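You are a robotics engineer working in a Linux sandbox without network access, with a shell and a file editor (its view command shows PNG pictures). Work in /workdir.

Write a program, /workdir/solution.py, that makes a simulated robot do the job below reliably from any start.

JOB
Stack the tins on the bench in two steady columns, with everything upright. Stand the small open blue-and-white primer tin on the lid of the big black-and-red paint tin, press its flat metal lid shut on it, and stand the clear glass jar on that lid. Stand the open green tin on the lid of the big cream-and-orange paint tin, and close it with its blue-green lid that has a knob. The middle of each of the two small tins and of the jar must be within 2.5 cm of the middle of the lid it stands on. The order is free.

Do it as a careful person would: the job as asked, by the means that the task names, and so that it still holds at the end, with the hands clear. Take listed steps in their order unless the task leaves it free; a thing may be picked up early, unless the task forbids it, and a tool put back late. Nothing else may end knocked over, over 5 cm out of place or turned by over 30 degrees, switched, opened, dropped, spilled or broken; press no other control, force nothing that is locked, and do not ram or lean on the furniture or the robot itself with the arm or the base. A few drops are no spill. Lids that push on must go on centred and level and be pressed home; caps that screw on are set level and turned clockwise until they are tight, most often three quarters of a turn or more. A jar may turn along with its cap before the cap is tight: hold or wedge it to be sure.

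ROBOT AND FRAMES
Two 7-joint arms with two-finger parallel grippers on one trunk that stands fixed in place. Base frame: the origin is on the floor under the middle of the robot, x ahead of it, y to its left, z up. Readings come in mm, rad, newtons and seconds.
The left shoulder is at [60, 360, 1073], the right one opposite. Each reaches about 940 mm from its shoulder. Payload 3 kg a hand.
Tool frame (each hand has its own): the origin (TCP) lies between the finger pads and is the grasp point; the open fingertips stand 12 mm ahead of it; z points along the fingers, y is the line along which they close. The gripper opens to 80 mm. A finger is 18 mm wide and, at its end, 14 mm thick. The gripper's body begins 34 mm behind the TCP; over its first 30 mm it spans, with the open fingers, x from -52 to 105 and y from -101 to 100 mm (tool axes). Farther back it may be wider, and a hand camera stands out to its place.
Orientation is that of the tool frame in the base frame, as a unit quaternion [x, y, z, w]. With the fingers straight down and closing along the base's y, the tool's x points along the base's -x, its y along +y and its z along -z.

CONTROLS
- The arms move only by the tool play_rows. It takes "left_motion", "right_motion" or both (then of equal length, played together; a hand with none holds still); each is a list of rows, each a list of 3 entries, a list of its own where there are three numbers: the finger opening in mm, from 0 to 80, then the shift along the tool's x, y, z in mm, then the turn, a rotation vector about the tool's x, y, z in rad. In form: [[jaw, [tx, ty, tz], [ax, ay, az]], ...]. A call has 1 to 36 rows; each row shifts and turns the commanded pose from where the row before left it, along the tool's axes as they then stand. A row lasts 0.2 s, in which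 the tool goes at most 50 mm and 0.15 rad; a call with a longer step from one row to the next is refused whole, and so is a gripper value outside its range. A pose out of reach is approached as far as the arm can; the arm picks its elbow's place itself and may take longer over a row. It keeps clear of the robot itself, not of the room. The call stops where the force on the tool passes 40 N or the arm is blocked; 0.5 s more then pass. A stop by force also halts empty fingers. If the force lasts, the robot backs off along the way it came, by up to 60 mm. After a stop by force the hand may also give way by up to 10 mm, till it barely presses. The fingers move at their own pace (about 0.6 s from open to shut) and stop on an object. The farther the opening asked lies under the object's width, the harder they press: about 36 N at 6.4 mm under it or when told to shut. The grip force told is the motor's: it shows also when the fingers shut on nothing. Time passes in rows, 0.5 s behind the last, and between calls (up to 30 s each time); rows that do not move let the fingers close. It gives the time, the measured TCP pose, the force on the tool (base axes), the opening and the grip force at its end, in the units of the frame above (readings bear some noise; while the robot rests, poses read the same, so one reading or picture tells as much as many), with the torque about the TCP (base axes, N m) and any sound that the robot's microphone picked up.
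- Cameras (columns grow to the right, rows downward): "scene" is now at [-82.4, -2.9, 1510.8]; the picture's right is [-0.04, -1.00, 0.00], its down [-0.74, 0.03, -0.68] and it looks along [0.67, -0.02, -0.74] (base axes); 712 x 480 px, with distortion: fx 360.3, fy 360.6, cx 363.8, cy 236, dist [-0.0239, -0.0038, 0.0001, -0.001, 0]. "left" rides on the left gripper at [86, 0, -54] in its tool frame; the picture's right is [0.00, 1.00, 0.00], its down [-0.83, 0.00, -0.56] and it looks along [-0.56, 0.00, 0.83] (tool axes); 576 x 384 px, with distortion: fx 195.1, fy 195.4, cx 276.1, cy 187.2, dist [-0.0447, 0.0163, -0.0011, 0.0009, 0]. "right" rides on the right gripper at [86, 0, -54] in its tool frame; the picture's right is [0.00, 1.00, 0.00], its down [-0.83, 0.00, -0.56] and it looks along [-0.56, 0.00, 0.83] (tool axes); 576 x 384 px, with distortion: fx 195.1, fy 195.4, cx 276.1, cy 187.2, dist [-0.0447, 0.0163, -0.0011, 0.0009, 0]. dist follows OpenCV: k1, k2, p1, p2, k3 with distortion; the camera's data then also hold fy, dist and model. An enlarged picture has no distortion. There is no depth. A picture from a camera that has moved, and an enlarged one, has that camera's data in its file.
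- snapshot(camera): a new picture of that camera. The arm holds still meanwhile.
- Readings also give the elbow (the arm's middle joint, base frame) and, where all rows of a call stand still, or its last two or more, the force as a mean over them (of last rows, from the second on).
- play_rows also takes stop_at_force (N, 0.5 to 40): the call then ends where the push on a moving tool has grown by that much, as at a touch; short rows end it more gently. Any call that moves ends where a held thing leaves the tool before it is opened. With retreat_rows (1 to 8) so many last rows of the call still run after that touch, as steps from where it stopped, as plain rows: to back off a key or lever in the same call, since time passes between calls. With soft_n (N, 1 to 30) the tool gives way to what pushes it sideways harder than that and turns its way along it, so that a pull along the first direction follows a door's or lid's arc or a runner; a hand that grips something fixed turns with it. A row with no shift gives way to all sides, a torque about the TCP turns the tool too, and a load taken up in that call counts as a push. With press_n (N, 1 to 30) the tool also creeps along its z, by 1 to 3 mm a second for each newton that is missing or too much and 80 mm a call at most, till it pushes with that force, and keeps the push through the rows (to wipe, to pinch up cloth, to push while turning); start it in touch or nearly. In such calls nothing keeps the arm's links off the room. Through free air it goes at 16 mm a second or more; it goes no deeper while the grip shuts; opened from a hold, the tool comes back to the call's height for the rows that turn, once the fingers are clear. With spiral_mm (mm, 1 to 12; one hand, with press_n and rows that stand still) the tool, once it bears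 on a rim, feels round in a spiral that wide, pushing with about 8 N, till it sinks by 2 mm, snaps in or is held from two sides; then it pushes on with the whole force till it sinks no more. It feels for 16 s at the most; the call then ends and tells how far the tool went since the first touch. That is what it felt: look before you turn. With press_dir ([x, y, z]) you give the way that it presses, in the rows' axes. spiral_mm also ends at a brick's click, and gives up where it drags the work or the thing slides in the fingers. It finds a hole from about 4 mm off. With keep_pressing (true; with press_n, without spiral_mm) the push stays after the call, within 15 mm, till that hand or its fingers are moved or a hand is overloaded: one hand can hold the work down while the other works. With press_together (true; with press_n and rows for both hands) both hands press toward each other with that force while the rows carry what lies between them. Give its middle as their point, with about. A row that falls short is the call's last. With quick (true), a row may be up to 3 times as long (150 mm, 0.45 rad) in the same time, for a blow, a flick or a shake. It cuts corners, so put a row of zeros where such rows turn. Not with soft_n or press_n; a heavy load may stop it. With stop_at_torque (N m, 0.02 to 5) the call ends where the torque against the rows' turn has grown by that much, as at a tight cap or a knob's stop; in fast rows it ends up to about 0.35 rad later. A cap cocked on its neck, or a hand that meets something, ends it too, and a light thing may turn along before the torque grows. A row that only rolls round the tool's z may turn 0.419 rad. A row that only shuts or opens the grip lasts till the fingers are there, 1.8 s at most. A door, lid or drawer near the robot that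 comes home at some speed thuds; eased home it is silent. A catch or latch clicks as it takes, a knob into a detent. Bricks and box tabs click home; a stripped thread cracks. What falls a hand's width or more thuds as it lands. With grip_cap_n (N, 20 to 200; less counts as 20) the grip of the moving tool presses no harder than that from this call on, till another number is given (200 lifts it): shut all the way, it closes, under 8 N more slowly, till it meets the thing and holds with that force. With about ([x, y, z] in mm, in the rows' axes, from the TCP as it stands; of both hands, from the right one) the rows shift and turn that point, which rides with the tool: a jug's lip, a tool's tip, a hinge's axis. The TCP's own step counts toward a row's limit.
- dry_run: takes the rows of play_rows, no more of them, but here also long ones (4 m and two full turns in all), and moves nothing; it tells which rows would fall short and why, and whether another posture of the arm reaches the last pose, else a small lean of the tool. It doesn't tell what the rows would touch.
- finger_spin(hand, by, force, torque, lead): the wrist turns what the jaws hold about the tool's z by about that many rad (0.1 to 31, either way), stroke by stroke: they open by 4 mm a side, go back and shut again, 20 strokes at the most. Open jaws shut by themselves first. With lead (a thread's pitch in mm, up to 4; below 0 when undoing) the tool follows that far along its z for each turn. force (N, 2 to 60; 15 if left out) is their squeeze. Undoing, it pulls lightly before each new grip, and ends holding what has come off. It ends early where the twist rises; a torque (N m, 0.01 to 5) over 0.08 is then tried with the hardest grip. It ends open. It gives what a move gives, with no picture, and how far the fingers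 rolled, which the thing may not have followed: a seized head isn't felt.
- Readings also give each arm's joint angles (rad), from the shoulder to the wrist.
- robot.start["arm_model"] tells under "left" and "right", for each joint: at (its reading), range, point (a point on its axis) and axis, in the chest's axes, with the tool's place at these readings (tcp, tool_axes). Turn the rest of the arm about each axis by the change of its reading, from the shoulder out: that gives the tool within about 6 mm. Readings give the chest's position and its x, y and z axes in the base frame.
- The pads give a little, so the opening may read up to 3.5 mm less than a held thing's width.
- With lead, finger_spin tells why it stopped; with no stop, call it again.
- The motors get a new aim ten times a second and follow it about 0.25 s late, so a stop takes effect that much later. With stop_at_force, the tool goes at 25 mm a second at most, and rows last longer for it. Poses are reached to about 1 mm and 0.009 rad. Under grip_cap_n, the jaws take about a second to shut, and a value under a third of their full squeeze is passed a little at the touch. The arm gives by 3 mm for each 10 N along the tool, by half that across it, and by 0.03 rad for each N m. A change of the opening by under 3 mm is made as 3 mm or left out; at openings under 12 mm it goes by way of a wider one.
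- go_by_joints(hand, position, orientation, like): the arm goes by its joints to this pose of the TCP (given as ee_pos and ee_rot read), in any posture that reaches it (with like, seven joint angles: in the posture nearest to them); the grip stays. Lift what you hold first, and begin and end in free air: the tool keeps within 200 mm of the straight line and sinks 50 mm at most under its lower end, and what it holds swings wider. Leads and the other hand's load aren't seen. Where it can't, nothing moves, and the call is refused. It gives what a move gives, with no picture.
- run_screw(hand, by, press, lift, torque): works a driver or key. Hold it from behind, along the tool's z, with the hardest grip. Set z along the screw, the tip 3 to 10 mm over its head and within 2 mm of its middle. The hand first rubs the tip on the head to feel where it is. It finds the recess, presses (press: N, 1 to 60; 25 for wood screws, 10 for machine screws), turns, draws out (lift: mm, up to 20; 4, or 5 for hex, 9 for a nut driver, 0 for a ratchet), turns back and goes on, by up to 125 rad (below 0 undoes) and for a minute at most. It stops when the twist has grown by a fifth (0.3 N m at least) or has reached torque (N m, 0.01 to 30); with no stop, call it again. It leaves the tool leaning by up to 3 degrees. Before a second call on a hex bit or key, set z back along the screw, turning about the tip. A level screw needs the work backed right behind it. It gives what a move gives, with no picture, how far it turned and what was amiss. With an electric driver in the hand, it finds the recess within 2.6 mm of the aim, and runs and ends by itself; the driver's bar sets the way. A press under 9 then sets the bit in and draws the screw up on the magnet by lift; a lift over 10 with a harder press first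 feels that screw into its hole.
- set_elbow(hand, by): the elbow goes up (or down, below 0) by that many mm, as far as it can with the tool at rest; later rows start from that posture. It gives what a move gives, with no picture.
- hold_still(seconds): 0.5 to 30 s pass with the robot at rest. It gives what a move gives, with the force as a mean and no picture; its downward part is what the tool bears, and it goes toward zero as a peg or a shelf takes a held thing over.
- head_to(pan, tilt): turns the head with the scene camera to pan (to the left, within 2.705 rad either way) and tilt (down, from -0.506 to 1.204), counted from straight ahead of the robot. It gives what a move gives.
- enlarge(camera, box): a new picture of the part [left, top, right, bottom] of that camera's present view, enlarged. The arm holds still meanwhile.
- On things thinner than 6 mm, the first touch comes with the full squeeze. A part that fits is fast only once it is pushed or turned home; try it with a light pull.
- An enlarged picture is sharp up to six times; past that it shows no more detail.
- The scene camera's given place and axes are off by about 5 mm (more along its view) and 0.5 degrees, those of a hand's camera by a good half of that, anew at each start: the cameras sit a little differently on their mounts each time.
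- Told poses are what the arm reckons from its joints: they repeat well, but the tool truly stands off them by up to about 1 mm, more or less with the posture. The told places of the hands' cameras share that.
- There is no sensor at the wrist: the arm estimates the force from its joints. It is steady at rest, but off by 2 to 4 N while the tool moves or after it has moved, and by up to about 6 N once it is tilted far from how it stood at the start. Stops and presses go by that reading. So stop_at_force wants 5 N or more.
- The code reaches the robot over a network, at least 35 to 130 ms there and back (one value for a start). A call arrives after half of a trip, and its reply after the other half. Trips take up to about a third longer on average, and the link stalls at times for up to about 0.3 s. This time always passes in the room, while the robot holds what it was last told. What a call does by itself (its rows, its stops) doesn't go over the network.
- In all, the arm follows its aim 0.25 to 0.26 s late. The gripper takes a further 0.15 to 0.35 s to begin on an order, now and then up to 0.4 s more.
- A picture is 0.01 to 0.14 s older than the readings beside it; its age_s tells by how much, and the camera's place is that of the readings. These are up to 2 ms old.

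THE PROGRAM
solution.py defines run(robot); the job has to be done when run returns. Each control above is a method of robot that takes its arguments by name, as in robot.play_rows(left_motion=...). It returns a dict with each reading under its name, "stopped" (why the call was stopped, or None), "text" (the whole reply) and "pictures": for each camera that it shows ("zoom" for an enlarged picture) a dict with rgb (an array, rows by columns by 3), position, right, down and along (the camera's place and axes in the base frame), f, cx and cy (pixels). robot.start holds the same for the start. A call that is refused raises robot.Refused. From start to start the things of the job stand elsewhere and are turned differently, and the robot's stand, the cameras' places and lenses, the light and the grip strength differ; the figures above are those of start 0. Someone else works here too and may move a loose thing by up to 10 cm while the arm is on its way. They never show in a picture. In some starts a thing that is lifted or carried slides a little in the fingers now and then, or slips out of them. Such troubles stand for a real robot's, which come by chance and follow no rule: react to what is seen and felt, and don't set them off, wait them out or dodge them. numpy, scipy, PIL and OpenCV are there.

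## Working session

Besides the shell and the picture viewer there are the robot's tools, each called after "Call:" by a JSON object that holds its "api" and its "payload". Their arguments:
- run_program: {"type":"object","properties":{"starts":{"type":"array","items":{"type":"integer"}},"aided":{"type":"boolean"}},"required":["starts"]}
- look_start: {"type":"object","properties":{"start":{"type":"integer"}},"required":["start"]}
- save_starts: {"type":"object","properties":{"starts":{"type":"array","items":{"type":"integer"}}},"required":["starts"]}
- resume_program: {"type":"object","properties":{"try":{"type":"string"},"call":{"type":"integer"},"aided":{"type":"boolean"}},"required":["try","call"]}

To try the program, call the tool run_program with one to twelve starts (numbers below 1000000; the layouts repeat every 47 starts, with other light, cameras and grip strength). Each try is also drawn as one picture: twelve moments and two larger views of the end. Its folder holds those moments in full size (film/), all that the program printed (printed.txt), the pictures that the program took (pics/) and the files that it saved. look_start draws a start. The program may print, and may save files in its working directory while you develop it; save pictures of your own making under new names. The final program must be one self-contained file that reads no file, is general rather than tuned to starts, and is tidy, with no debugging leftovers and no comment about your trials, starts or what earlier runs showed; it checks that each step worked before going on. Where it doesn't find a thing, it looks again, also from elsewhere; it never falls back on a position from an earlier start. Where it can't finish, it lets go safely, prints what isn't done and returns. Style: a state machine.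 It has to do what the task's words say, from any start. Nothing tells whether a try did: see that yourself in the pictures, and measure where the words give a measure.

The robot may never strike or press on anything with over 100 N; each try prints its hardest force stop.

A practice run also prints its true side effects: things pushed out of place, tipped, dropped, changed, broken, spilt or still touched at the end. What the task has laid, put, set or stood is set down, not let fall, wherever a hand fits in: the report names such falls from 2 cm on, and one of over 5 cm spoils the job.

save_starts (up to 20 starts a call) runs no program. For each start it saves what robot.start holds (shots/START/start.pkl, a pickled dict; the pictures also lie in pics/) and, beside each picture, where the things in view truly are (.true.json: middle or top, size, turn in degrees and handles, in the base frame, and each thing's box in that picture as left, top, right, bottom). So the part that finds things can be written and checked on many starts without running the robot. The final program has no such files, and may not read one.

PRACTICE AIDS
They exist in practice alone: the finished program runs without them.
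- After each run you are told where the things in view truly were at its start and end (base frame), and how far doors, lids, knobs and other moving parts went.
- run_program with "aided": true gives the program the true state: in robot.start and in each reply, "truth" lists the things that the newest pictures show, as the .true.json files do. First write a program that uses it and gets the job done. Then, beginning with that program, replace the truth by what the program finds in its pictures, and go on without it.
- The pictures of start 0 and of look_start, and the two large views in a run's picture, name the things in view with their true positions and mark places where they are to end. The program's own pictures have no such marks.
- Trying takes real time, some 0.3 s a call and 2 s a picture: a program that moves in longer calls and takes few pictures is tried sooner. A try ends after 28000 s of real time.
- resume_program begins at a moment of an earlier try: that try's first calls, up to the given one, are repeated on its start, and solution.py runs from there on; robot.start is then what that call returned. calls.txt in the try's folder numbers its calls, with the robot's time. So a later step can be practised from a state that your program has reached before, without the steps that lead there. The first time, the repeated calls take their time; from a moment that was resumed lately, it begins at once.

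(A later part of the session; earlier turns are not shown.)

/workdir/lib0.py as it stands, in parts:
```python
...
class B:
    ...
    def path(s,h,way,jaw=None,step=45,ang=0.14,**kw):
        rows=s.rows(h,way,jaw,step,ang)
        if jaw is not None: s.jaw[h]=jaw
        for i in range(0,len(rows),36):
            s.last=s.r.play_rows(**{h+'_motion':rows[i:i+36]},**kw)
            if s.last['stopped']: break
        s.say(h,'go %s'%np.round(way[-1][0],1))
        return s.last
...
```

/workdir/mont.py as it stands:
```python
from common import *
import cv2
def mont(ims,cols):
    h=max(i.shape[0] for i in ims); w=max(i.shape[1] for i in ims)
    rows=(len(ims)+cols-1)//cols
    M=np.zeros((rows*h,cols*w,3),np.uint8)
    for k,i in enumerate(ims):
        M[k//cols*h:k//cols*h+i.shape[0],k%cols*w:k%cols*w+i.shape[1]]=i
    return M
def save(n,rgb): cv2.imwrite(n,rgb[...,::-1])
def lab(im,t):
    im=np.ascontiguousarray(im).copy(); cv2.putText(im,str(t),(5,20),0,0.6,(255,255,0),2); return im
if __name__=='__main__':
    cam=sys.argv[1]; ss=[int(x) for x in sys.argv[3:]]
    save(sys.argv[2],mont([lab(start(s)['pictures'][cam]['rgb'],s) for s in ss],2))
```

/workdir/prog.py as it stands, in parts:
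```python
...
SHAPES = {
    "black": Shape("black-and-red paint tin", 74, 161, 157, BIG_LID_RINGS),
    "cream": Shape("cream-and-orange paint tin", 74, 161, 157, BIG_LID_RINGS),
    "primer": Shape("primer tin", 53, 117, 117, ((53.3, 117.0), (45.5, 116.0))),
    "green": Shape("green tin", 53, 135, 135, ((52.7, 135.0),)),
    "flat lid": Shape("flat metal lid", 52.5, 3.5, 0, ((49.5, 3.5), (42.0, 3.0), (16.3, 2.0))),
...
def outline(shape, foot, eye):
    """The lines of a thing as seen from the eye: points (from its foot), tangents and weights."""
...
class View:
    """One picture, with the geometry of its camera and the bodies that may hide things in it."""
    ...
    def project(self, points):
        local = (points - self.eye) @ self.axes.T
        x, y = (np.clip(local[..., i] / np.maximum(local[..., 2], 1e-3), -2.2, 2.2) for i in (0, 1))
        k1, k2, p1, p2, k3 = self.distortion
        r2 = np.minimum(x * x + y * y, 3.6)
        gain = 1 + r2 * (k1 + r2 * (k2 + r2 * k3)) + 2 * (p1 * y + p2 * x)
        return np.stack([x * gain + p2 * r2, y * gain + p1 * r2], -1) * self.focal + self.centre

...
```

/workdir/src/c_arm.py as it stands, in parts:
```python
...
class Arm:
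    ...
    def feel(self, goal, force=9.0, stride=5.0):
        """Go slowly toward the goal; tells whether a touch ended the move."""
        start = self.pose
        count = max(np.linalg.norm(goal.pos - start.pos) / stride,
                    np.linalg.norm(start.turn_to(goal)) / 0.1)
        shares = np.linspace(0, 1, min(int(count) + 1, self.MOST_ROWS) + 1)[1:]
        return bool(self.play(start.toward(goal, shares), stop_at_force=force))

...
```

```bash
cd /workdir; grep -v -E '^    #[0-9]+ [0-9.]+ [lr] ' runs/012_start0/log.txt | grep -v 'find glance' | cut -c1-220
```

```text
STATE survey #0 t=0 cpu 0
      #1 find sight scene black 35 pitch 0.65 0.87 0.07 0.03 [819.7  47.1 762. ] err [ 9.7 -2.9]
      #2 find sight scene cream 35 pitch 0.65 0.88 0.25 [ 819.5 -182.4  762. ] err [ 7.5 -6.4]
      #3 find sight scene primer 35 pitch 0.64 0.75 0.70 0.43 0.37 [812.7 228.8 762. ] err [11.7  0.8]
      #4 find sight scene green 35 pitch 0.59 0.96 0.26 [ 645.5 -314.3  762. ] err [ 2.5 -6.3]
      #5 find sight scene flat lid 35 pitch 0.58 0.76 0.13 0.12 0.07 [659.2 353.2 762. ] err [9.2 3.2]
      #6 find sight scene knob lid 35 pitch 0.61 0.82 0.28 0.27 0.16 [ 671.  -456.8  762. ] err [ 1.  -6.8]
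      #7 find sight scene timer 35 pitch 0.57 0.77 0.41 0.09 0.08 [635.6 109.1 762. ] err [ 5.6 -0.9]
      #9 find sight scene jar 35 pitch 0.58 0.68 0.25 0.12 [ 623.7 -156.8  762. ] err [ 5.7 -5.8]
  world black[ 9.7 -2.9] cream[ 7.5 -6.4] primer[11.7  0.8] green[ 2.5 -6.3] flat lid[9.2 3.2] knob lid[ 1.  -6.8] timer[ 5.6 -0.9] jar[ 5.7 -5.8]
STATE calibrate #9 t=0 cpu 6
  world black[-1.4  0.4] cream[-0.3 -0.5] primer[-2.5  1. ] green[ 0.3 -1.1] flat lid[-1.4  0.9] knob lid[ 2.6 -2.9] timer[-2.  -0.5] jar[ 1.7 -2.3]
  offsets {'scene': array([ -0.8,   0.2,   5.2,  -3.5,  -0.5, -10.3]), 'right': array([ 2. ,  0.4, -0. ,  1. , -0.4,  1.9]), 'left': array([ 2.7, -0.2, -0.7, -0.9,  2.3,  0.6])}
STATE stand_primer #37 t=45 cpu 7
  GRIP primer left (24, 50.0, 104.0)
      #43 find sight left black 28 pitch 0.81 0.86 [808.4  50.7 762. ] err [-1.6  0.7]
      #47 find sight left primer 28 pitch 0.54 0.89 [797.4 229.6 762. ] err [-3.6  1.6]
        TRUE primer [801.0, 228.0, 820.0] -> [799.0, 228.0, 820.0] tilt 0 [762.0, 879.0]
        TRUE primer [799.0, 228.0, 820.0] -> [798.0, 230.0, 844.0] tilt 1 [784.0, 904.0]
        TRUE primer [798.0, 230.0, 844.0] -> [798.0, 231.0, 1015.0] tilt 1 [955.0, 1074.0]
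        TRUE primer [798.0, 231.0, 1015.0] -> [810.0, 51.0, 1016.0] tilt 1 [957.0, 1076.0]
      #55 fit black 0.79 [-1.   0.3  0. ] err [-2.6  1. ]
        TRUE primer [810.0, 51.0, 1016.0] -> [809.0, 50.0, 982.0] tilt 0 [923.0, 1040.0]
      #62 find sight left primer 28 pitch 0.59 0.84 [805.6  52.3 923. ] err [-3.4  2.3]
  world black[-1.6  0.7] cream[-0.3 -0.5] green[ 0.3 -1.1] flat lid[-1.4  0.9] knob lid[ 2.6 -2.9] timer[-2.  -0.5] jar[ 1.7 -2.3] primer[-3.4  2.3]
STATE slide_flat_lid #62 t=87 cpu 8
      #65 find sight left flat lid 28 pitch 0.44 0.92 0.08 0.08 0.07 [648.4 350.9 762. ] err [-1.6  0.9]
      EDGE Edge(point=array([566.4, 350.2, 762. ]), angle=np.float64(0.5)) 82.00000000000001
        TRUE flat lid [650.0, 350.0, 764.0] -> [603.0, 349.0, 764.0] tilt 0 [762.0, 765.0]
      #72 find sight left flat lid 28 pitch 0.41 0.79 0.10 0.08 0.06 [602.5 349.8 762. ] err [-0.5  0.8]
        TRUE flat lid [603.0, 349.0, 764.0] -> [594.0, 350.0, 764.0] tilt 0 [762.0, 765.0]
      #78 find sight left flat lid 28 pitch 0.40 0.79 0.10 0.09 0.08 [593.1 350.2 762. ] err [-0.9  0.2]
        TRUE flat lid [594.0, 350.0, 764.0] -> [592.0, 350.0, 764.0] tilt 0 [762.0, 765.0]
      #84 find sight left flat lid 28 pitch 0.40 0.79 0.09 0.08 0.06 [591.  350.1 762. ] err [-0.   0.1]
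  world black[-1.6  0.7] cream[-0.3 -0.5] green[ 0.3 -1.1] flat lid[-0.   0.1] knob lid[ 2.6 -2.9] timer[-2.  -0.5] jar[ 1.7 -2.3] primer[-3.4  2.3]
STATE lay_flat_lid #84 t=128 cpu 10
        TRUE flat lid [591.0, 350.0, 764.0] -> [591.0, 349.0, 789.0] tilt 1 [787.0, 791.0]
        TRUE flat lid [591.0, 349.0, 789.0] -> [592.0, 348.0, 1110.0] tilt 1 [1108.0, 1112.0]
        TRUE flat lid [592.0, 348.0, 1110.0] -> [793.0, 65.0, 1110.0] tilt 0 [1108.0, 1112.0]
        TRUE flat lid [793.0, 65.0, 1110.0] -> [792.0, 66.0, 1078.0] tilt 0 [1076.0, 1080.0]
      #98 fit primer 0.68 [-0.7  0.3  0. ] err [-4.1  2.6]
        TRUE flat lid [793.0, 66.0, 1078.0] -> [793.0, 66.0, 1049.0] tilt 0 [1047.0, 1051.0]
        TRUE flat lid [793.0, 66.0, 1049.0] -> [793.0, 66.0, 1042.0] tilt 1 [1039.0, 1045.0]
        TRUE flat lid [793.0, 65.0, 1042.0] -> [809.0, 52.0, 1042.0] tilt 0 [1040.0, 1044.0]
  world black[-1.6  0.7] cream[-0.3 -0.5] green[ 0.3 -1.1] knob lid[ 2.6 -2.9] timer[-2.  -0.5] jar[ 1.7 -2.3] primer[-3.4  2.3] flat lid[-2.4  0.3]
STATE press_flat_lid #108 t=184 cpu 10
      #111 find sight left flat lid 28 pitch 0.33 0.89 0.15 0.09 0.08 [ 808.1   52.3 1040. ] err [0.1 0.3]
  world black[-1.6  0.7] cream[-0.3 -0.5] green[ 0.3 -1.1] knob lid[ 2.6 -2.9] timer[-2.  -0.5] jar[ 1.7 -2.3] primer[-3.4  2.3] flat lid[-0.9  2.3]
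STATE stand_green #116 t=198 cpu 10
  GRIP green right (17, -51.0, 122.0)
      #123 find sight right cream 28 pitch 0.79 0.89 0.07 [ 812.1 -177.   762. ] err [ 0.1 -1. ]
      #127 find sight right green 28 pitch 0.66 0.95 0.12 0.11 [ 643.1 -308.8  762. ] err [ 0.1 -0.8]
        TRUE green [643.0, -308.0, 829.0] -> [645.0, -310.0, 830.0] tilt 0 [762.0, 897.0]
        TRUE green [645.0, -310.0, 830.0] -> [645.0, -311.0, 854.0] tilt 0 [787.0, 922.0]
        TRUE green [645.0, -311.0, 854.0] -> [645.0, -311.0, 1024.0] tilt 0 [957.0, 1092.0]
        TRUE green [645.0, -311.0, 1024.0] -> [813.0, -177.0, 1025.0] tilt 0 [957.0, 1093.0]
      #135 fit cream 0.85 [-0.7  0.   0. ] err [-0.6 -1. ]
        TRUE green [813.0, -177.0, 1025.0] -> [815.0, -179.0, 990.0] tilt 0 [923.0, 1058.0]
      #142 find sight right green 28 pitch 0.61 0.94 0.18 0.14 0.13 [ 815.9 -179.6  923. ] err [ 0.9 -0.6]
  world black[-1.6  0.7] cream[ 0.1 -1. ] knob lid[ 2.6 -2.9] timer[-2.  -0.5] jar[ 1.7 -2.3] primer[-3.4  2.3] flat lid[-0.9  2.3] green[ 0.9 -0.6]
STATE cap_green #142 t=241 cpu 11
  GRIP knob lid right (24, 0.0, 40.0)
      #146 find sight right green 28 pitch 0.61 0.93 0.24 0.16 0.10 [ 815.8 -179.4  923. ] err [ 0.8 -0.4]
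      #150 find sight right knob lid 28 pitch 0.41 0.90 0.23 0.19 0.08 [ 669.8 -451.4  762. ] err [-0.2 -1.4]
        TRUE knob lid [670.0, -451.0, 784.0] -> [670.0, -452.0, 806.0] tilt 0 [784.0, 828.0]
        TRUE knob lid [670.0, -452.0, 806.0] -> [669.0, -452.0, 1107.0] tilt 0 [1085.0, 1128.0]
        TRUE knob lid [669.0, -452.0, 1107.0] -> [817.0, -180.0, 1114.0] tilt 0 [1092.0, 1137.0]
      #158 fit green 0.89 [0.3 0.  0. ] err [ 1.1 -0.4]
        TRUE knob lid [817.0, -180.0, 1114.0] -> [817.0, -180.0, 1090.0] tilt 0 [1068.0, 1112.0]
        TRUE knob lid [817.0, -180.0, 1090.0] -> [817.0, -180.0, 1082.0] tilt 0 [1060.0, 1104.0]
        TRUE knob lid [817.0, -180.0, 1082.0] -> [817.0, -180.0, 1079.0] tilt 1 [1056.0, 1102.0]
        TRUE green [815.0, -178.0, 990.0] -> [818.0, -179.0, 990.0] tilt 0 [922.0, 1057.0]
        TRUE knob lid [817.0, -180.0, 1079.0] -> [818.0, -179.0, 1065.0] tilt 0 [1043.0, 1087.0]
      #168 find sight right knob lid 28 pitch 0.48 0.66 0.16 0.12 0.08 [ 819.3 -179.2 1044. ] err [ 1.3 -0.2]
  world black[-1.6  0.7] cream[ 0.1 -1. ] timer[-2.  -0.5] jar[ 1.7 -2.3] primer[-3.4  2.3] flat lid[-0.9  2.3] green[-2.2 -0.4] knob lid[ 1.3 -0.2]
STATE stand_jar #168 t=286 cpu 11
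  GRIP jar left (30, -35.5, 97.0)
      #174 find sight left flat lid 28 pitch 0.32 0.93 0.16 0.11 0.10 [ 808.4   50.7 1040. ] err [-0.6  0.7]
      #178 find sight left jar 28 pitch 0.43 0.41 0.09 0.02 [ 618.7 -150.9  762. ] err [0.7 0.1]
        TRUE jar [618.0, -151.0, 817.0] -> [621.0, -154.0, 817.0] tilt 0 [762.0, 872.0]
        TRUE jar [621.0, -154.0, 817.0] -> [621.0, -153.0, 842.0] tilt 0 [786.0, 897.0]
        TRUE jar [620.0, -153.0, 842.0] -> [620.0, -153.0, 1121.0] tilt 1 [1066.0, 1177.0]
        TRUE jar [620.0, -153.0, 1121.0] -> [811.0, 47.0, 1133.0] tilt 1 [1077.0, 1188.0]
      #186 fit flat lid 0.86 [-1.7  1.   0. ] err [-2.3  1.7]
        TRUE jar [811.0, 47.0, 1133.0] -> [811.0, 48.0, 1098.0] tilt 0 [1043.0, 1154.0]
      #193 find sight left jar 28 pitch 0.47 0.24 0.14 0.08 0.04 [ 809.6   47.3 1043.5] err [-1.4 -0.7]
      #194 find sight left jar 130 pitch 1.09 0.22 0.17 0.14 0.14 [ 744.4   98.1 1043.5] err [-66.6  50.1]
TROUBLE stand_jar the glass jar isn't where it was
STATE recover #194 t=331 cpu 12
      #199 find sight left jar 60 pitch 0.50 0.25 0.22 0.12 0.11 [ 809.    47.3 1043.5] err [-2.  -0.7]
  world black[-1.6  0.7] cream[ 0.1 -1. ] timer[-2.  -0.5] primer[-3.4  2.3] flat lid[-0.6  0.7] green[-2.2 -0.4] knob lid[ 1.3 -0.2]
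STATE survey #201 t=347 cpu 12
      #204 find sight scene jar 35 pitch 0.59 0.17 0.15 0.14 0.13 [685.1  23.3 762. ] err [-125.9  -24.7]
      #205 find sight scene jar 35 pitch 0.68 0.21 0.15 0.08 0.08 [907.  -69.3 762. ] err [  96.  -117.3]
      #206 find sight scene jar 35 pitch 0.66 0.17 0.16 0.13 0.04 [866.1 -65.2 762. ] err [  55.1 -113.2]
      #208 find sight scene jar 35 pitch 0.68 0.20 0.15 0.09 0.07 [907.3 -69.  762. ] err [  96.3 -117. ]
      #209 find sight scene jar 35 pitch 0.66 0.17 0.17 0.09 0.04 [865.1 -65.2 762. ] err [  54.1 -113.2]
      #210 find sight scene jar 35 pitch 0.67 0.00 0.00 0.00 0.00 [ 873.5 -225.8  762. ] err [  62.5 -273.8]
      #212 find sight scene jar 35 pitch 0.59 0.22 0.15 0.14 0.14 [685.9  68.  762. ] err [-125.1   20. ]
      #213 find sight scene jar 35 pitch 0.72 0.00 0.00 0.00 0.00 [1022.1   82.   762. ] err [211.1  34. ]
      #214 find sight scene jar 35 pitch 0.75 0.00 0.00 0.00 0.00 [1090.    58.9  762. ] err [279.   10.9]
      #218 find sight left jar 35 pitch 0.51 0.11 0.11 0.10 0.07 [905.3 -82.9 762. ] err [  94.3 -130.9]
      #219 find sight left jar 35 pitch 0.49 0.05 0.03 0.02 -0.00 [790.2 166.3 762. ] err [-20.8 118.3]
      #225 find sight right jar 35 pitch 0.55 0.15 0.14 -0.00 [737.1 -81.1 762. ] err [ -73.9 -129.1]
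      #226 find sight right jar 35 pitch 0.56 0.08 0.06 0.03 0.03 [1022.1 -228.3  762. ] err [ 211.1 -276.3]
      #227 find sight right jar 35 pitch 0.54 0.09 0.06 0.04 0.03 [ 778.2 -607.5  762. ] err [ -32.8 -655.5]
      #233 find sight left jar 35 pitch 0.56 0.16 0.14 0.14 [756.1 132.8 762. ] err [-54.9  84.8]
      #234 find sight left jar 35 pitch 0.52 0.00 0.00 0.00 0.00 [901.7  18.7 762. ] err [ 90.7 -29.3]
      #235 find sight left jar 35 pitch 0.61 0.07 0.07 0.04 0.03 [1107.1  164.1  762. ] err [296.1 116.1]
      #241 find sight right jar 35 pitch 0.51 0.20 [ 737.7 -309.3  762. ] err [ -73.3 -357.3]
      #242 find sight right jar 35 pitch 0.53 0.09 0.06 0.05 0.04 [ 775.  -737.8  762. ] err [ -36.  -785.8]
      #243 find sight right jar 35 pitch 0.57 0.07 0.07 0.02 0.02 [1085.6 -532.9  762. ] err [ 274.6 -580.9]
      #249 find sight left jar 35 pitch 0.48 0.07 [764.3 207.3 762. ] err [-46.7 159.3]
      #250 find sight left jar 35 pitch 0.57 0.09 0.08 0.07 0.06 [702.2 703.8 762. ] err [-108.8  655.8]
      #251 find sight left jar 35 pitch 0.55 0.04 0.03 0.03 0.02 [820.7 488.5 762. ] err [  9.7 440.5]
  world black[-1.6  0.7] cream[ 0.1 -1. ] timer[-2.  -0.5] primer[-3.4  2.3] flat lid[-0.6  0.7] green[-2.2 -0.4] knob lid[ 1.3 -0.2]
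STATE finish #251 t=391 cpu 15
  world black[-1.6  0.7] cream[ 0.1 -1. ] timer[-2.  -0.5] primer[-3.4  2.3] flat lid[-0.6  0.7] green[-2.2 -0.4] knob lid[ 1.3 -0.2]
```

View /workdir/runs/012_start0/film.png

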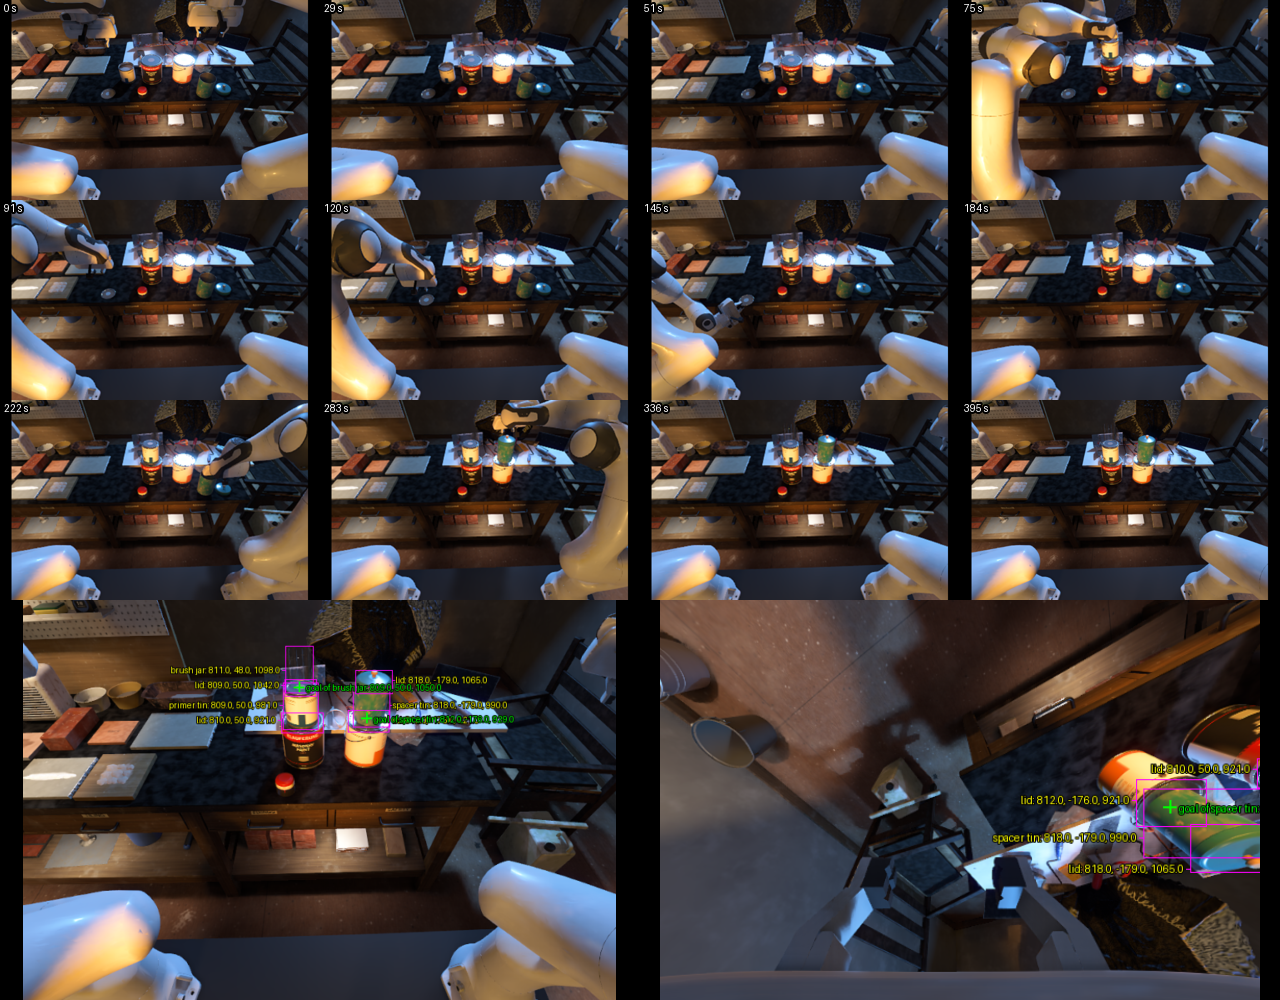

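```bash
cd /workdir && ls runs/012_start0/pics | grep png | tr '\n' ' '; grep -E '^    #[0-9]+ [0-9.]+ [lr] ' runs/012_start0/log.txt | awk '{n=substr($1,2)+0} (n>=48&&n<=59)||(n>=67&&n<=71)||(n>=87&&n<=116)||(n>=151&&n<=165)||(n>=179&&n<=190)' | sed 's/stop_at_force/saf/; s/the force on the tool changed.*/TOUCH/' | cut -c5-200; grep 'find glance' runs/012_start0/log.txt | awk '{print}' | cut -c7-130 | head -70
```

```text
000_left.png 000_right.png 000_scene.png 001_zoom.png 002_zoom.png 003_zoom.png 004_zoom.png 005_zoom.png 006_zoom.png 007_zoom.png 009_zoom.png 010_zoom.png 016_left.png 019_left.png 023_left.png 026_left.png 032_right.png 036_right.png 039_right.png 043_right.png 051_zoom.png 054_left.png 055_zoom.png 066_left.png 075_zoom.png 079_zoom.png 080_left.png 088_zoom.png 095_zoom.png 103_zoom.png 120_left.png 136_zoom.png 150_zoom.png 153_right.png 154_zoom.png 163_right.png 171_zoom.png 175_zoom.png 178_right.png 179_zoom.png 189_right.png 200_zoom.png 206_zoom.png 210_left.png 211_zoom.png 220_left.png 227_zoom.png 228_left.png 234_zoom.png 237_scene.png 238_zoom.png 239_zoom.png 240_zoom.png 241_zoom.png 242_zoom.png 243_zoom.png 244_zoom.png 245_zoom.png 246_zoom.png 247_zoom.png 248_zoom.png 249_zoom.png 252_left.png 253_zoom.png 254_zoom.png 259_right.png 260_zoom.png 262_zoom.png 263_zoom.png 268_left.png 269_zoom.png 270_zoom.png 271_zoom.png 276_right.png 277_zoom.png 278_zoom.png 279_zoom.png 285_left.png 286_zoom.png 287_zoom.png 288_zoom.png #48 62.7 l play 13 {'saf': 9.0} [806.9, 278.6, 905.4] F [-0.6, 0.7, 0.0] T [0.03, -0.16, 0.15] w 38.4 0.1 q [ 0.2  0.7 -0.1  1.7  0.2  0.4 -0.2] 
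#49 64.8 l play 8 {'saf': 9.0} [806.4, 277.9, 866.1] F [-0.5, 1.0, -1.1] T [-0.02, -0.03, 0.1] w 38.4 0.1 q [ 0.2  0.7 -0.1  1.7  0.2  0.3 -0.2] 
#50 66.4 l play 3  [806.7, 277.8, 866.0] F [1.2, 0.5, -1.1] T [-0.15, 0.03, 0.14] w 4.8 35.8 q [ 0.2  0.7 -0.1  1.7  0.2  0.3 -0.3] 
#51 67.8 l play 3  [805.5, 279.4, 890.6] F [-1.1, 0.9, -10.9] T [0.38, -0.34, 0.02] w 4.8 36.0 q [ 0.2  0.7 -0.1  1.7  0.3  0.3 -0.3] 
#53 71.4 l play 15  [805.9, 280.7, 1060.8] F [-1.0, 0.1, -10.6] T [0.55, -0.4, 0.06] w 4.8 36.1 q [ 0.3  0.4 -0.2  1.6  0.2  0.7 -0.2] 
#54 75.2 l play 15  [811.4, 100.8, 1062.4] F [0.4, 1.6, -10.9] T [0.39, -0.13, 0.04] w 4.8 35.8 q [ 0.5  0.6 -0.2  1.4  0.   0.8  0.3] 
#56 80.3 l play 23 {'saf': 8.0} [809.9, 100.6, 1027.2] F [-1.8, 1.1, -9.0] T [0.23, -0.4, -0.02] w 4.8 36.2 q [ 0.5  0.6 -0.2  1.4  0.   0.7  0.3] stopped in row 22 (left hand): TOUCH
#57 81.9 l play 3  [809.9, 99.7, 1026.9] F [-1.3, 0.8, -1.1] T [-0.14, -0.38, 0.03] w 32.0 0.0 q [ 0.5  0.6 -0.2  1.4  0.   0.7  0.3] 
#58 84.4 l play 10 {'saf': 9.0} [809.9, 99.6, 1072.0] F [0.0, 1.6, -0.7] T [-0.02, -0.07, -0.06] w 32.0 0.0 q [ 0.5  0.6 -0.2  1.4  0.   0.8  0.3] 
#67 93.4 l play 3  [662.5, 349.9, 967.4] F [-0.6, 0.8, 0.5] T [-0.07, -0.12, -0.06] w 32.0 0.1 q [ 0.3  0.3 -0.3  2.   0.1  0.9 -0.1] 
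#68 101.5 l play 36 {'saf': 9.0} [664.3, 350.7, 780.5] F [-1.3, 0.7, 0.0] T [-0.08, -0.17, 0.11] w 32.0 0.2 q [ 0.2  0.6 -0.2  2.   0.2  0.5 -0.1] 
#69 103.2 l play 6 {'press_n': 6} [664.3, 351.0, 777.2] F [-2.9, 0.5, 6.2] T [-0.04, -0.04, 0.05] w 32.0 0.0 q [ 0.2  0.7 -0.2  2.   0.2  0.5 -0.1] 
#70 107.2 l play 17 {'press_n': 6} [606.7, 349.6, 777.3] F [2.9, 0.1, 5.4] T [0.17, -0.05, 0.0] w 28.9 0.0 q [ 0.2  0.5 -0.2  2.2  0.2  0.4 -0.2] 
#71 108.7 l play 5  [605.4, 350.1, 859.9] F [-0.2, 0.4, 0.9] T [-0.06, -0.12, 0.12] w 28.9 0.2 q [ 0.3  0.3 -0.2  2.2  0.2  0.6 -0.1] 
#87 136.0 l go_b 0  [520.8, 391.4, 894.1] F [0.5, 3.2, -1.7] T [-0.06, -0.38, -0.34] w 28.9 0.1 q [-0.8  0.4  0.3  2.6  1.9  1.4 -1.4] 
#89 137.0 l play 2  [520.9, 391.3, 893.6] F [0.5, 3.0, -2.1] T [-0.09, -0.38, -0.3] w 28.9 0.1 q [-0.8  0.4  0.3  2.6  1.9  1.4 -1.4] 
#90 142.8 l play 26 {'saf': 9.0} [521.7, 391.5, 763.9] F [0.4, 3.7, -1.9] T [-0.04, -0.34, -0.25] w 28.9 0.1 q [-0.7  0.8  0.2  2.4  1.8  1.4 -1.6] 
#91 144.5 l play 6 {'saf': 7} [543.6, 372.3, 763.6] F [0.9, 3.7, -1.1] T [-0.23, -0.29, -0.34] w 28.9 0.0 q [-0.7  0.8  0.2  2.3  1.9  1.4 -1.6] 
#92 146.1 l play 3  [543.4, 372.3, 763.4] F [0.6, 3.7, -1.4] T [-0.24, -0.28, -0.28] w 2.7 36.3 q [-0.7  0.8  0.2  2.3  1.9  1.4 -1.6] 
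#93 147.2 l play 3  [543.5, 371.7, 788.4] F [0.9, 3.0, -2.9] T [-0.17, -0.44, -0.38] w 2.7 36.1 q [-0.7  0.7  0.2  2.4  1.9  1.4 -1.6] 
#95 153.1 l play 26  [544.2, 371.7, 1108.2] F [0.2, 2.9, -2.4] T [-0.17, -0.5, -0.28] w 2.7 35.4 q [-0.7 -0.3  0.4  2.7  2.   1.3 -0.9] 
#96 159.2 l play 28  [759.0, 105.6, 1108.7] F [0.8, 3.8, -0.6] T [-0.17, -0.17, -0.36] w 2.7 35.9 q [-0.4  0.5  0.6  1.8  1.8  0.9 -0.8] 
#97 160.6 l play 4  [759.2, 107.1, 1076.8] F [1.0, 4.1, -0.5] T [0.0, -0.18, -0.27] w 2.7 36.5 q [-0.3  0.6  0.6  1.8  1.8  0.9 -0.8] 
#99 162.4 l play 6 {'saf': 9.0} [759.6, 106.2, 1048.3] F [1.5, 4.1, -1.9] T [-0.12, -0.31, -0.32] w 2.7 35.7 q [-0.3  0.6  0.6  1.8  1.8  0.9 -0.9] 
#100 165.4 l play 16 {'saf': 5} [759.5, 106.1, 1040.5] F [2.1, 4.2, -1.1] T [-0.16, -0.27, -0.4] w 2.7 36.4 q [-0.3  0.6  0.6  1.8  1.8  0.9 -0.9] stopped in row 12 (left hand): TOUCH
#101 166.9 l play 3  [759.5, 106.1, 1040.6] F [1.6, 3.9, -1.5] T [-0.09, -0.23, -0.41] w 23.8 0.0 q [-0.3  0.6  0.6  1.8  1.8  0.9 -0.9] 
#102 168.1 l play 3  [739.0, 151.5, 1041.3] F [1.1, 4.4, -1.2] T [-0.02, -0.35, -0.27] w 23.8 0.1 q [-0.4  0.5  0.6  1.9  1.8  1.  -0.9] 
#103 172.4 l play 19  [732.8, 140.4, 1039.3] F [0.3, 4.4, -1.1] T [-0.2, -0.28, -0.25] w 63.6 0.1 q [-0.5  0.5  0.8  2.   2.2  0.8  0.4] 
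#104 173.6 l play 3  [750.8, 116.7, 1039.8] F [0.5, 4.7, -0.5] T [-0.1, -0.22, -0.38] w 63.6 0.0 q [-0.4  0.6  0.8  1.9  2.2  0.8  0.4] 
#105 177.5 l play 17 {'saf': 6} [774.0, 92.4, 1040.0] F [-0.7, 4.1, -1.9] T [-0.2, -0.28, -0.37] w 63.9 0.5 q [-0.4  0.6  0.7  1.8  2.2  0.7  0.4] 
#106 178.7 l play 3  [745.4, 124.1, 1040.2] F [1.2, 3.9, -1.5] T [-0.17, -0.21, -0.36] w 63.6 0.1 q [-0.5  0.5  0.8  1.9  2.2  0.8  0.4] 
#107 180.4 l play 6  [725.9, 147.5, 1169.8] F [1.3, 2.9, -1.5] T [-0.2, -0.33, -0.28] w 63.6 0.1 q [-0.6  0.2  0.8  2.   2.1  0.8  0.7] 
#108 184.2 l go_b 0  [362.5, 535.8, 1252.6] F [0.1, 0.1, 0.0] T [-0.07, -0.16, 0.03] w 63.6 0.1 q [-0.2 -0.7 -0.2  2.2 -0.1  1.6  0.2] 
#110 189.6 l play 24  [764.5, 68.7, 1153.8] F [-0.4, 0.9, -0.7] T [-0.11, -0.22, 0.01] w 63.6 0.0 q [ 0.3  0.4  0.2  1.5 -0.1  0.7  0.1] 
#113 191.7 l play 4  [810.6, 51.4, 1098.3] F [-0.9, 1.8, -0.5] T [-0.21, -0.23, 0.06] w 0.0 26.0 q [ 0.3  0.6  0.1  1.2 -0.1  0.8  0.1] 
#114 193.9 l play 8 {'saf': 9.0} [811.2, 50.4, 1061.6] F [-1.0, 0.7, -1.0] T [-0.09, -0.35, 0.16] w 0.0 26.0 q [ 0.3  0.7  0.1  1.3 -0.1  0.8  0.1] 
#115 197.2 l play 14 {'press_n': 28} [811.1, 50.0, 1057.3] F [-4.4, 2.1, 28.0] T [-0.03, -0.21, 0.23] w 0.0 26.1 q [ 0.3  0.7  0.1  1.3 -0.1  0.7  0.1]  heard: snap
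#116 198.4 l play 3  [812.0, 52.0, 1075.6] F [-1.1, 2.1, -1.1] T [-0.3, -0.32, -0.04] w 0.0 26.3 q [ 0.3  0.7  0.1  1.2 -0.1  0.8  0.1] 
#151 252.2 r play 26 {'saf': 9.0} [670.8, -450.9, 843.5] F [1.1, 0.2, 2.3] T [-0.12, 0.12, 0.2] w 49.6 0.0 q [-0.3  0.5  0.1  2.2 -0.4  0.   0.3] 
#152 254.5 r play 9 {'saf': 9.0} [669.0, -451.8, 803.0] F [1.1, 0.6, 4.3] T [0.05, 0.3, 0.11] w 49.6 0.0 q [-0.2  0.6  0.   2.2 -0.4 -0.1  0.3] 
#153 256.1 r play 3  [669.6, -451.0, 803.3] F [-1.2, 2.9, 5.2] T [-0.13, 0.12, -0.19] w 19.7 36.2 q [-0.2  0.6  0.   2.2 -0.4 -0.1  0.3] 
#154 257.2 r play 3  [669.1, -452.1, 825.6] F [2.1, 2.6, -0.1] T [-0.16, 0.33, -0.2] w 19.7 36.1 q [-0.2  0.5  0.   2.2 -0.4 -0.   0.3] 
#156 262.9 r play 25  [668.2, -451.8, 1125.8] F [1.9, 0.7, 1.2] T [0.04, 0.17, -0.18] w 19.7 36.1 q [-0.5 -0.   0.3  2.1  0.   0.7 -0. ] 
#157 268.4 r play 25  [816.2, -180.1, 1134.0] F [0.3, -1.1, -0.1] T [0.05, -0.17, -0.14] w 19.7 36.0 q [-0.1  0.5  0.5  1.4 -0.3  0.9  0.2] 
#159 270.0 r play 5 {'saf': 9.0} [815.9, -179.5, 1109.4] F [1.5, -1.6, -1.2] T [0.16, 0.0, 0.16] w 19.7 36.5 q [-0.1  0.5  0.5  1.4 -0.3  0.8  0.2] 
#160 271.0 r play 2 {'saf': 9.0} [815.9, -179.6, 1101.4] F [1.1, 0.8, -0.1] T [0.0, 0.15, 0.11] w 19.7 36.4 q [-0.1  0.5  0.5  1.4 -0.3  0.8  0.2] 
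#161 274.3 r play 14 {'press_n': 8} [816.2, -179.4, 1098.2] F [1.1, -1.4, 8.3] T [0.44, 0.41, 0.15] w 19.7 36.3 q [-0.1  0.5  0.5  1.4 -0.3  0.8  0.2] 
#162 279.3 r play 14 {'press_n': 20, 'spiral_mm': 6} [816.9, -178.7, 1084.8] F [1.4, -0.9, 3.2] T [0.17, 0.21, 0.25] w 19.4 36.4 q [-0.1  0.6  0.4  1.4 -0.3  0.8  0.2] stopped in row 14 (right han
#163 280.8 r play 3  [816.7, -178.7, 1084.9] F [0.4, -0.2, 3.1] T [0.08, 0.09, 0.18] w 49.6 0.1 q [-0.1  0.6  0.4  1.4 -0.3  0.8  0.2] 
#164 283.0 r play 8 {'saf': 9.0} [817.3, -178.0, 1119.3] F [2.3, 1.6, -1.1] T [-0.03, 0.07, -0.32] w 49.6 0.1 q [-0.1  0.5  0.4  1.4 -0.3  0.9  0.2] 
#179 303.1 l play 14 {'saf': 9.0} [595.3, -177.5, 899.2] F [-0.2, 3.5, -1.1] T [-0.36, -0.19, -0.07] w 38.1 0.0 q [ 0.6  0.7  0.1  1.7 -0.4  0.2  0.3] 
#180 305.4 l play 9 {'saf': 9.0} [594.3, -177.6, 859.6] F [-0.1, 3.3, -1.7] T [-0.35, -0.19, -0.05] w 38.1 0.0 q [ 0.7  0.8  0.1  1.7 -0.4  0.2  0.3] 
#181 307.2 l play 3  [594.5, -177.6, 859.8] F [0.9, 2.8, -1.0] T [-0.25, -0.26, -0.09] w 5.1 34.9 q [ 0.7  0.8  0.1  1.7 -0.4  0.2  0.3] 
#182 308.3 l play 3  [594.3, -177.1, 884.4] F [-0.5, 2.1, -3.8] T [-0.33, -0.16, -0.13] w 5.1 36.4 q [ 0.7  0.7  0.1  1.7 -0.4  0.2  0.3] 
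#184 313.6 l play 23  [594.1, -177.3, 1164.2] F [-0.5, 2.1, -3.8] T [-0.24, -0.15, -0.08] w 5.1 36.0 q [ 0.5  0.4  0.3  1.5 -0.2  0.7  0.2] 
#185 318.7 l play 23  [785.5, 23.6, 1175.2] F [-0.3, 2.0, -3.7] T [-0.31, -0.22, 0.1] w 5.1 35.6 q [ 0.2  0.5  0.3  1.2  0.   0.9 -0.3] 
#187 323.8 l play 22 {'saf': 8.0} [784.5, 23.9, 1140.7] F [-0.3, 2.7, -0.7] T [-0.09, -0.31, 0.11] w 5.1 36.0 q [ 0.2  0.5  0.3  1.3  0.   0.8 -0.3] stopped in row 22 (left hand): TOUCH
#188 325.3 l play 3  [784.5, 23.9, 1140.7] F [-0.3, 2.5, -1.2] T [-0.2, -0.28, 0.1] w 32.0 0.1 q [ 0.2  0.5  0.3  1.3  0.   0.8 -0.3] 
#189 327.9 l play 10 {'saf': 9.0} [784.6, 24.4, 1185.4] F [-0.5, 2.2, -2.5] T [-0.27, -0.34, -0.04] w 32.0 0.0 q [ 0.2  0.5  0.3  1.2  0.   0.9 -0.3] 
#14 find glance left flat lid 30 pitch 1.44 0.55 0.11 0.05 0.04 [649.5 348.  762. ] err [-0.5 -2. ]
#14 find glance left timer 30 pitch 1.36 0.69 0.62 0.30 [628.6 105.6 762. ] err [-1.4 -4.4]
#17 find glance left primer 30 pitch 1.77 0.53 [793.2 231.  762. ] err [-7.8  3. ]
#17 find glance left flat lid 30 pitch 1.36 0.92 [645.  349.5 762. ] err [-5.  -0.5]
#17 find glance left timer 30 pitch 2.03 0.54 0.54 0.30 0.06 [624.4 109.4 762. ] err [-5.6 -0.6]
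#20 find glance left black 30 pitch 2.00 0.61 0.17 0.16 [807.1  46.8 762. ] err [-2.9 -3.2]
#20 find glance left primer 30 pitch 1.93 0.64 [795.9 226.2 762. ] err [-5.1 -1.8]
#20 find glance left flat lid 30 pitch 1.62 0.72 0.11 0.11 0.04 [648.  348.5 762. ] err [-2.  -1.5]
#20 find glance left timer 30 pitch 1.58 0.71 0.36 0.12 0.10 [628.2 105.7 762. ] err [-1.8 -4.3]
#23 find glance left primer 30 pitch 1.10 0.66 0.23 0.16 0.07 [801.7 228.3 762. ] err [0.7 0.3]
#23 find glance left flat lid 30 pitch 1.35 0.72 0.10 0.09 0.08 [652.5 350.4 762. ] err [2.5 0.4]
#28 find glance right cream 30 pitch 2.35 0.56 0.18 [ 810.2 -176.9  762. ] err [-1.8 -0.9]
#28 find glance right green 30 pitch 1.64 0.85 0.18 [ 642.9 -311.5  762. ] err [-0.1 -3.5]
#28 find glance right knob lid 30 pitch 1.70 0.77 0.28 0.23 0.17 [ 674.3 -455.   762. ] err [ 4.3 -5. ]
#28 find glance right timer 30 pitch 1.68 0.62 0.56 0.36 [627.  106.1 762. ] err [-3.  -3.9]
#28 find glance right jar 30 pitch 1.60 0.29 0.10 [ 615.8 -153.5  762. ] err [-2.2 -2.5]
#31 find glance right green 30 pitch 1.60 0.94 0.27 0.12 0.10 [ 641.4 -309.1  762. ] err [-1.6 -1.1]
#31 find glance right knob lid 30 pitch 2.01 0.66 0.26 0.23 0.14 [ 670.9 -453.9  762. ] err [ 0.9 -3.9]
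#34 find glance right black 30 pitch 2.30 0.75 [808.1  48.2 762. ] err [-1.9 -1.8]
#34 find glance right cream 30 pitch 2.27 0.65 0.13 0.10 0.09 [ 809.6 -178.1  762. ] err [-2.4 -2.1]
#34 find glance right green 30 pitch 1.90 0.92 0.35 0.15 [ 642.8 -311.3  762. ] err [-0.2 -3.3]
#34 find glance right knob lid 30 pitch 1.93 0.87 0.41 0.21 0.16 [ 673.4 -454.7  762. ] err [ 3.4 -4.7]
#34 find glance right timer 30 pitch 1.93 0.62 0.38 0.23 0.09 [627.1 108.6 762. ] err [-2.9 -1.4]
#34 find glance right jar 30 pitch 1.88 0.30 0.02 [ 617.2 -153.   762. ] err [-0.8 -2. ]
#37 find glance right cream 30 pitch 2.05 0.63 0.08 [ 813.6 -176.3  762. ] err [ 1.6 -0.3]
#37 find glance right green 30 pitch 1.61 0.93 0.32 0.29 0.19 [ 645.6 -309.2  762. ] err [ 2.6 -1.2]
#37 find glance right flat lid 30 pitch 3.51 0.63 0.48 0.48 0.33 [647.5 354.5 762. ] err [-2.5  4.5]
#37 find glance right timer 30 pitch 2.82 0.48 0.32 [628.  110.1 762. ] err [-2.   0.1]
#37 find glance right timer 125 pitch 2.82 0.48 0.32 0.32 0.26 [628.3 109.6 762. ] err [-1.7 -0.4]
#37 find glance right jar 30 pitch 2.05 0.19 0.14 0.13 0.04 [ 619.9 -146.4  762. ] err [1.9 4.6]
#46 find glance left primer 30 pitch 1.04 0.89 [797.3 229.8 762. ] err [-3.7  1.8]
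#66 find glance left flat lid 30 pitch 1.29 0.83 0.13 0.13 [648.7 350.6 762. ] err [-1.3  0.6]
#66 find glance left timer 30 pitch 1.23 0.69 0.29 [628.4 109.2 762. ] err [-1.6 -0.8]
#126 find glance right green 30 pitch 1.19 0.90 0.21 0.15 0.11 [ 642.8 -309.4  762. ] err [-0.2 -1.4]
#126 find glance right knob lid 30 pitch 1.26 0.78 0.31 0.25 0.20 [ 671.  -452.5  762. ] err [ 1.  -2.5]
#126 find glance right jar 30 pitch 1.15 0.25 0.25 0.15 0.13 [ 615.1 -157.4  762. ] err [-2.9 -6.4]
#149 find glance right knob lid 30 pitch 1.04 0.76 0.30 0.29 0.07 [ 668.8 -451.4  762. ] err [-1.2 -1.4]
#177 find glance left jar 30 pitch 0.94 0.39 0.08 [ 618.2 -149.6  762. ] err [0.2 1.4]
```

```bash
cd /workdir && cat > dv.py <<'EOF'
# offline access to the views of dev runs
import pickle,glob,json,os,sys,cv2,numpy as np
import prog
from prog import *
from mont import mont,save,lab
np.set_printoptions(precision=2,suppress=True,linewidth=190)
def load(run):
    D=pickle.load(open(run+'/data.pkl','rb')); fs=[f for f in sorted(glob.glob(run+'/pics/*.png'),key=lambda f:int(os.path.basename(f).split('_')[0])) if '/000_' not in f]
    for d in D[:3]: d['file']=run+'/pics/000_%s.png'%d['camera']
    for d,f in zip(D[3:],fs): d['file']=f
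    return [d for d in D if 'file' in d]
def view(d,offset=None):
    p=dict(d['pic']); p['rgb']=np.ascontiguousarray(cv2.imread(d['file'])[...,::-1]); return View(d['camera'],p,d['offset'] if offset is None else offset,d['bodies'])
def tfoot(d,name):
    t=d['truth'][name]; return np.r_[t['centre'][:2],t['foot_top_z'][0]]
def draw(v,name=None,foot=None,k=1,gain=True):
    im=np.clip((v.tone-50)*1.25,0,255).astype('u1') if gain else v.rgb.copy()
    im=cv2.resize(im,None,fx=k,fy=k,interpolation=cv2.INTER_CUBIC)
    if name:
        for p in v.project(foot+outline(SHAPES[name],foot,v.eye)[0])[::5]: cv2.circle(im,tuple(np.round((p+.5)*k-.5).astype(int).tolist()),1,(255,0,0),-1)
    return im
EOF
cat > t14.py <<'EOF'
from dv import *
D={d['n']:d for d in load('runs/012_start0')}
save('v/a.png',mont([draw(view(D[n]),k,tfoot(D[n],k),1.45) for n,k in((178,'jar'),(193,'jar'),(47,'primer'),(62,'primer'))],2))
EOF
python t14.py
```

```text
(no output)
```

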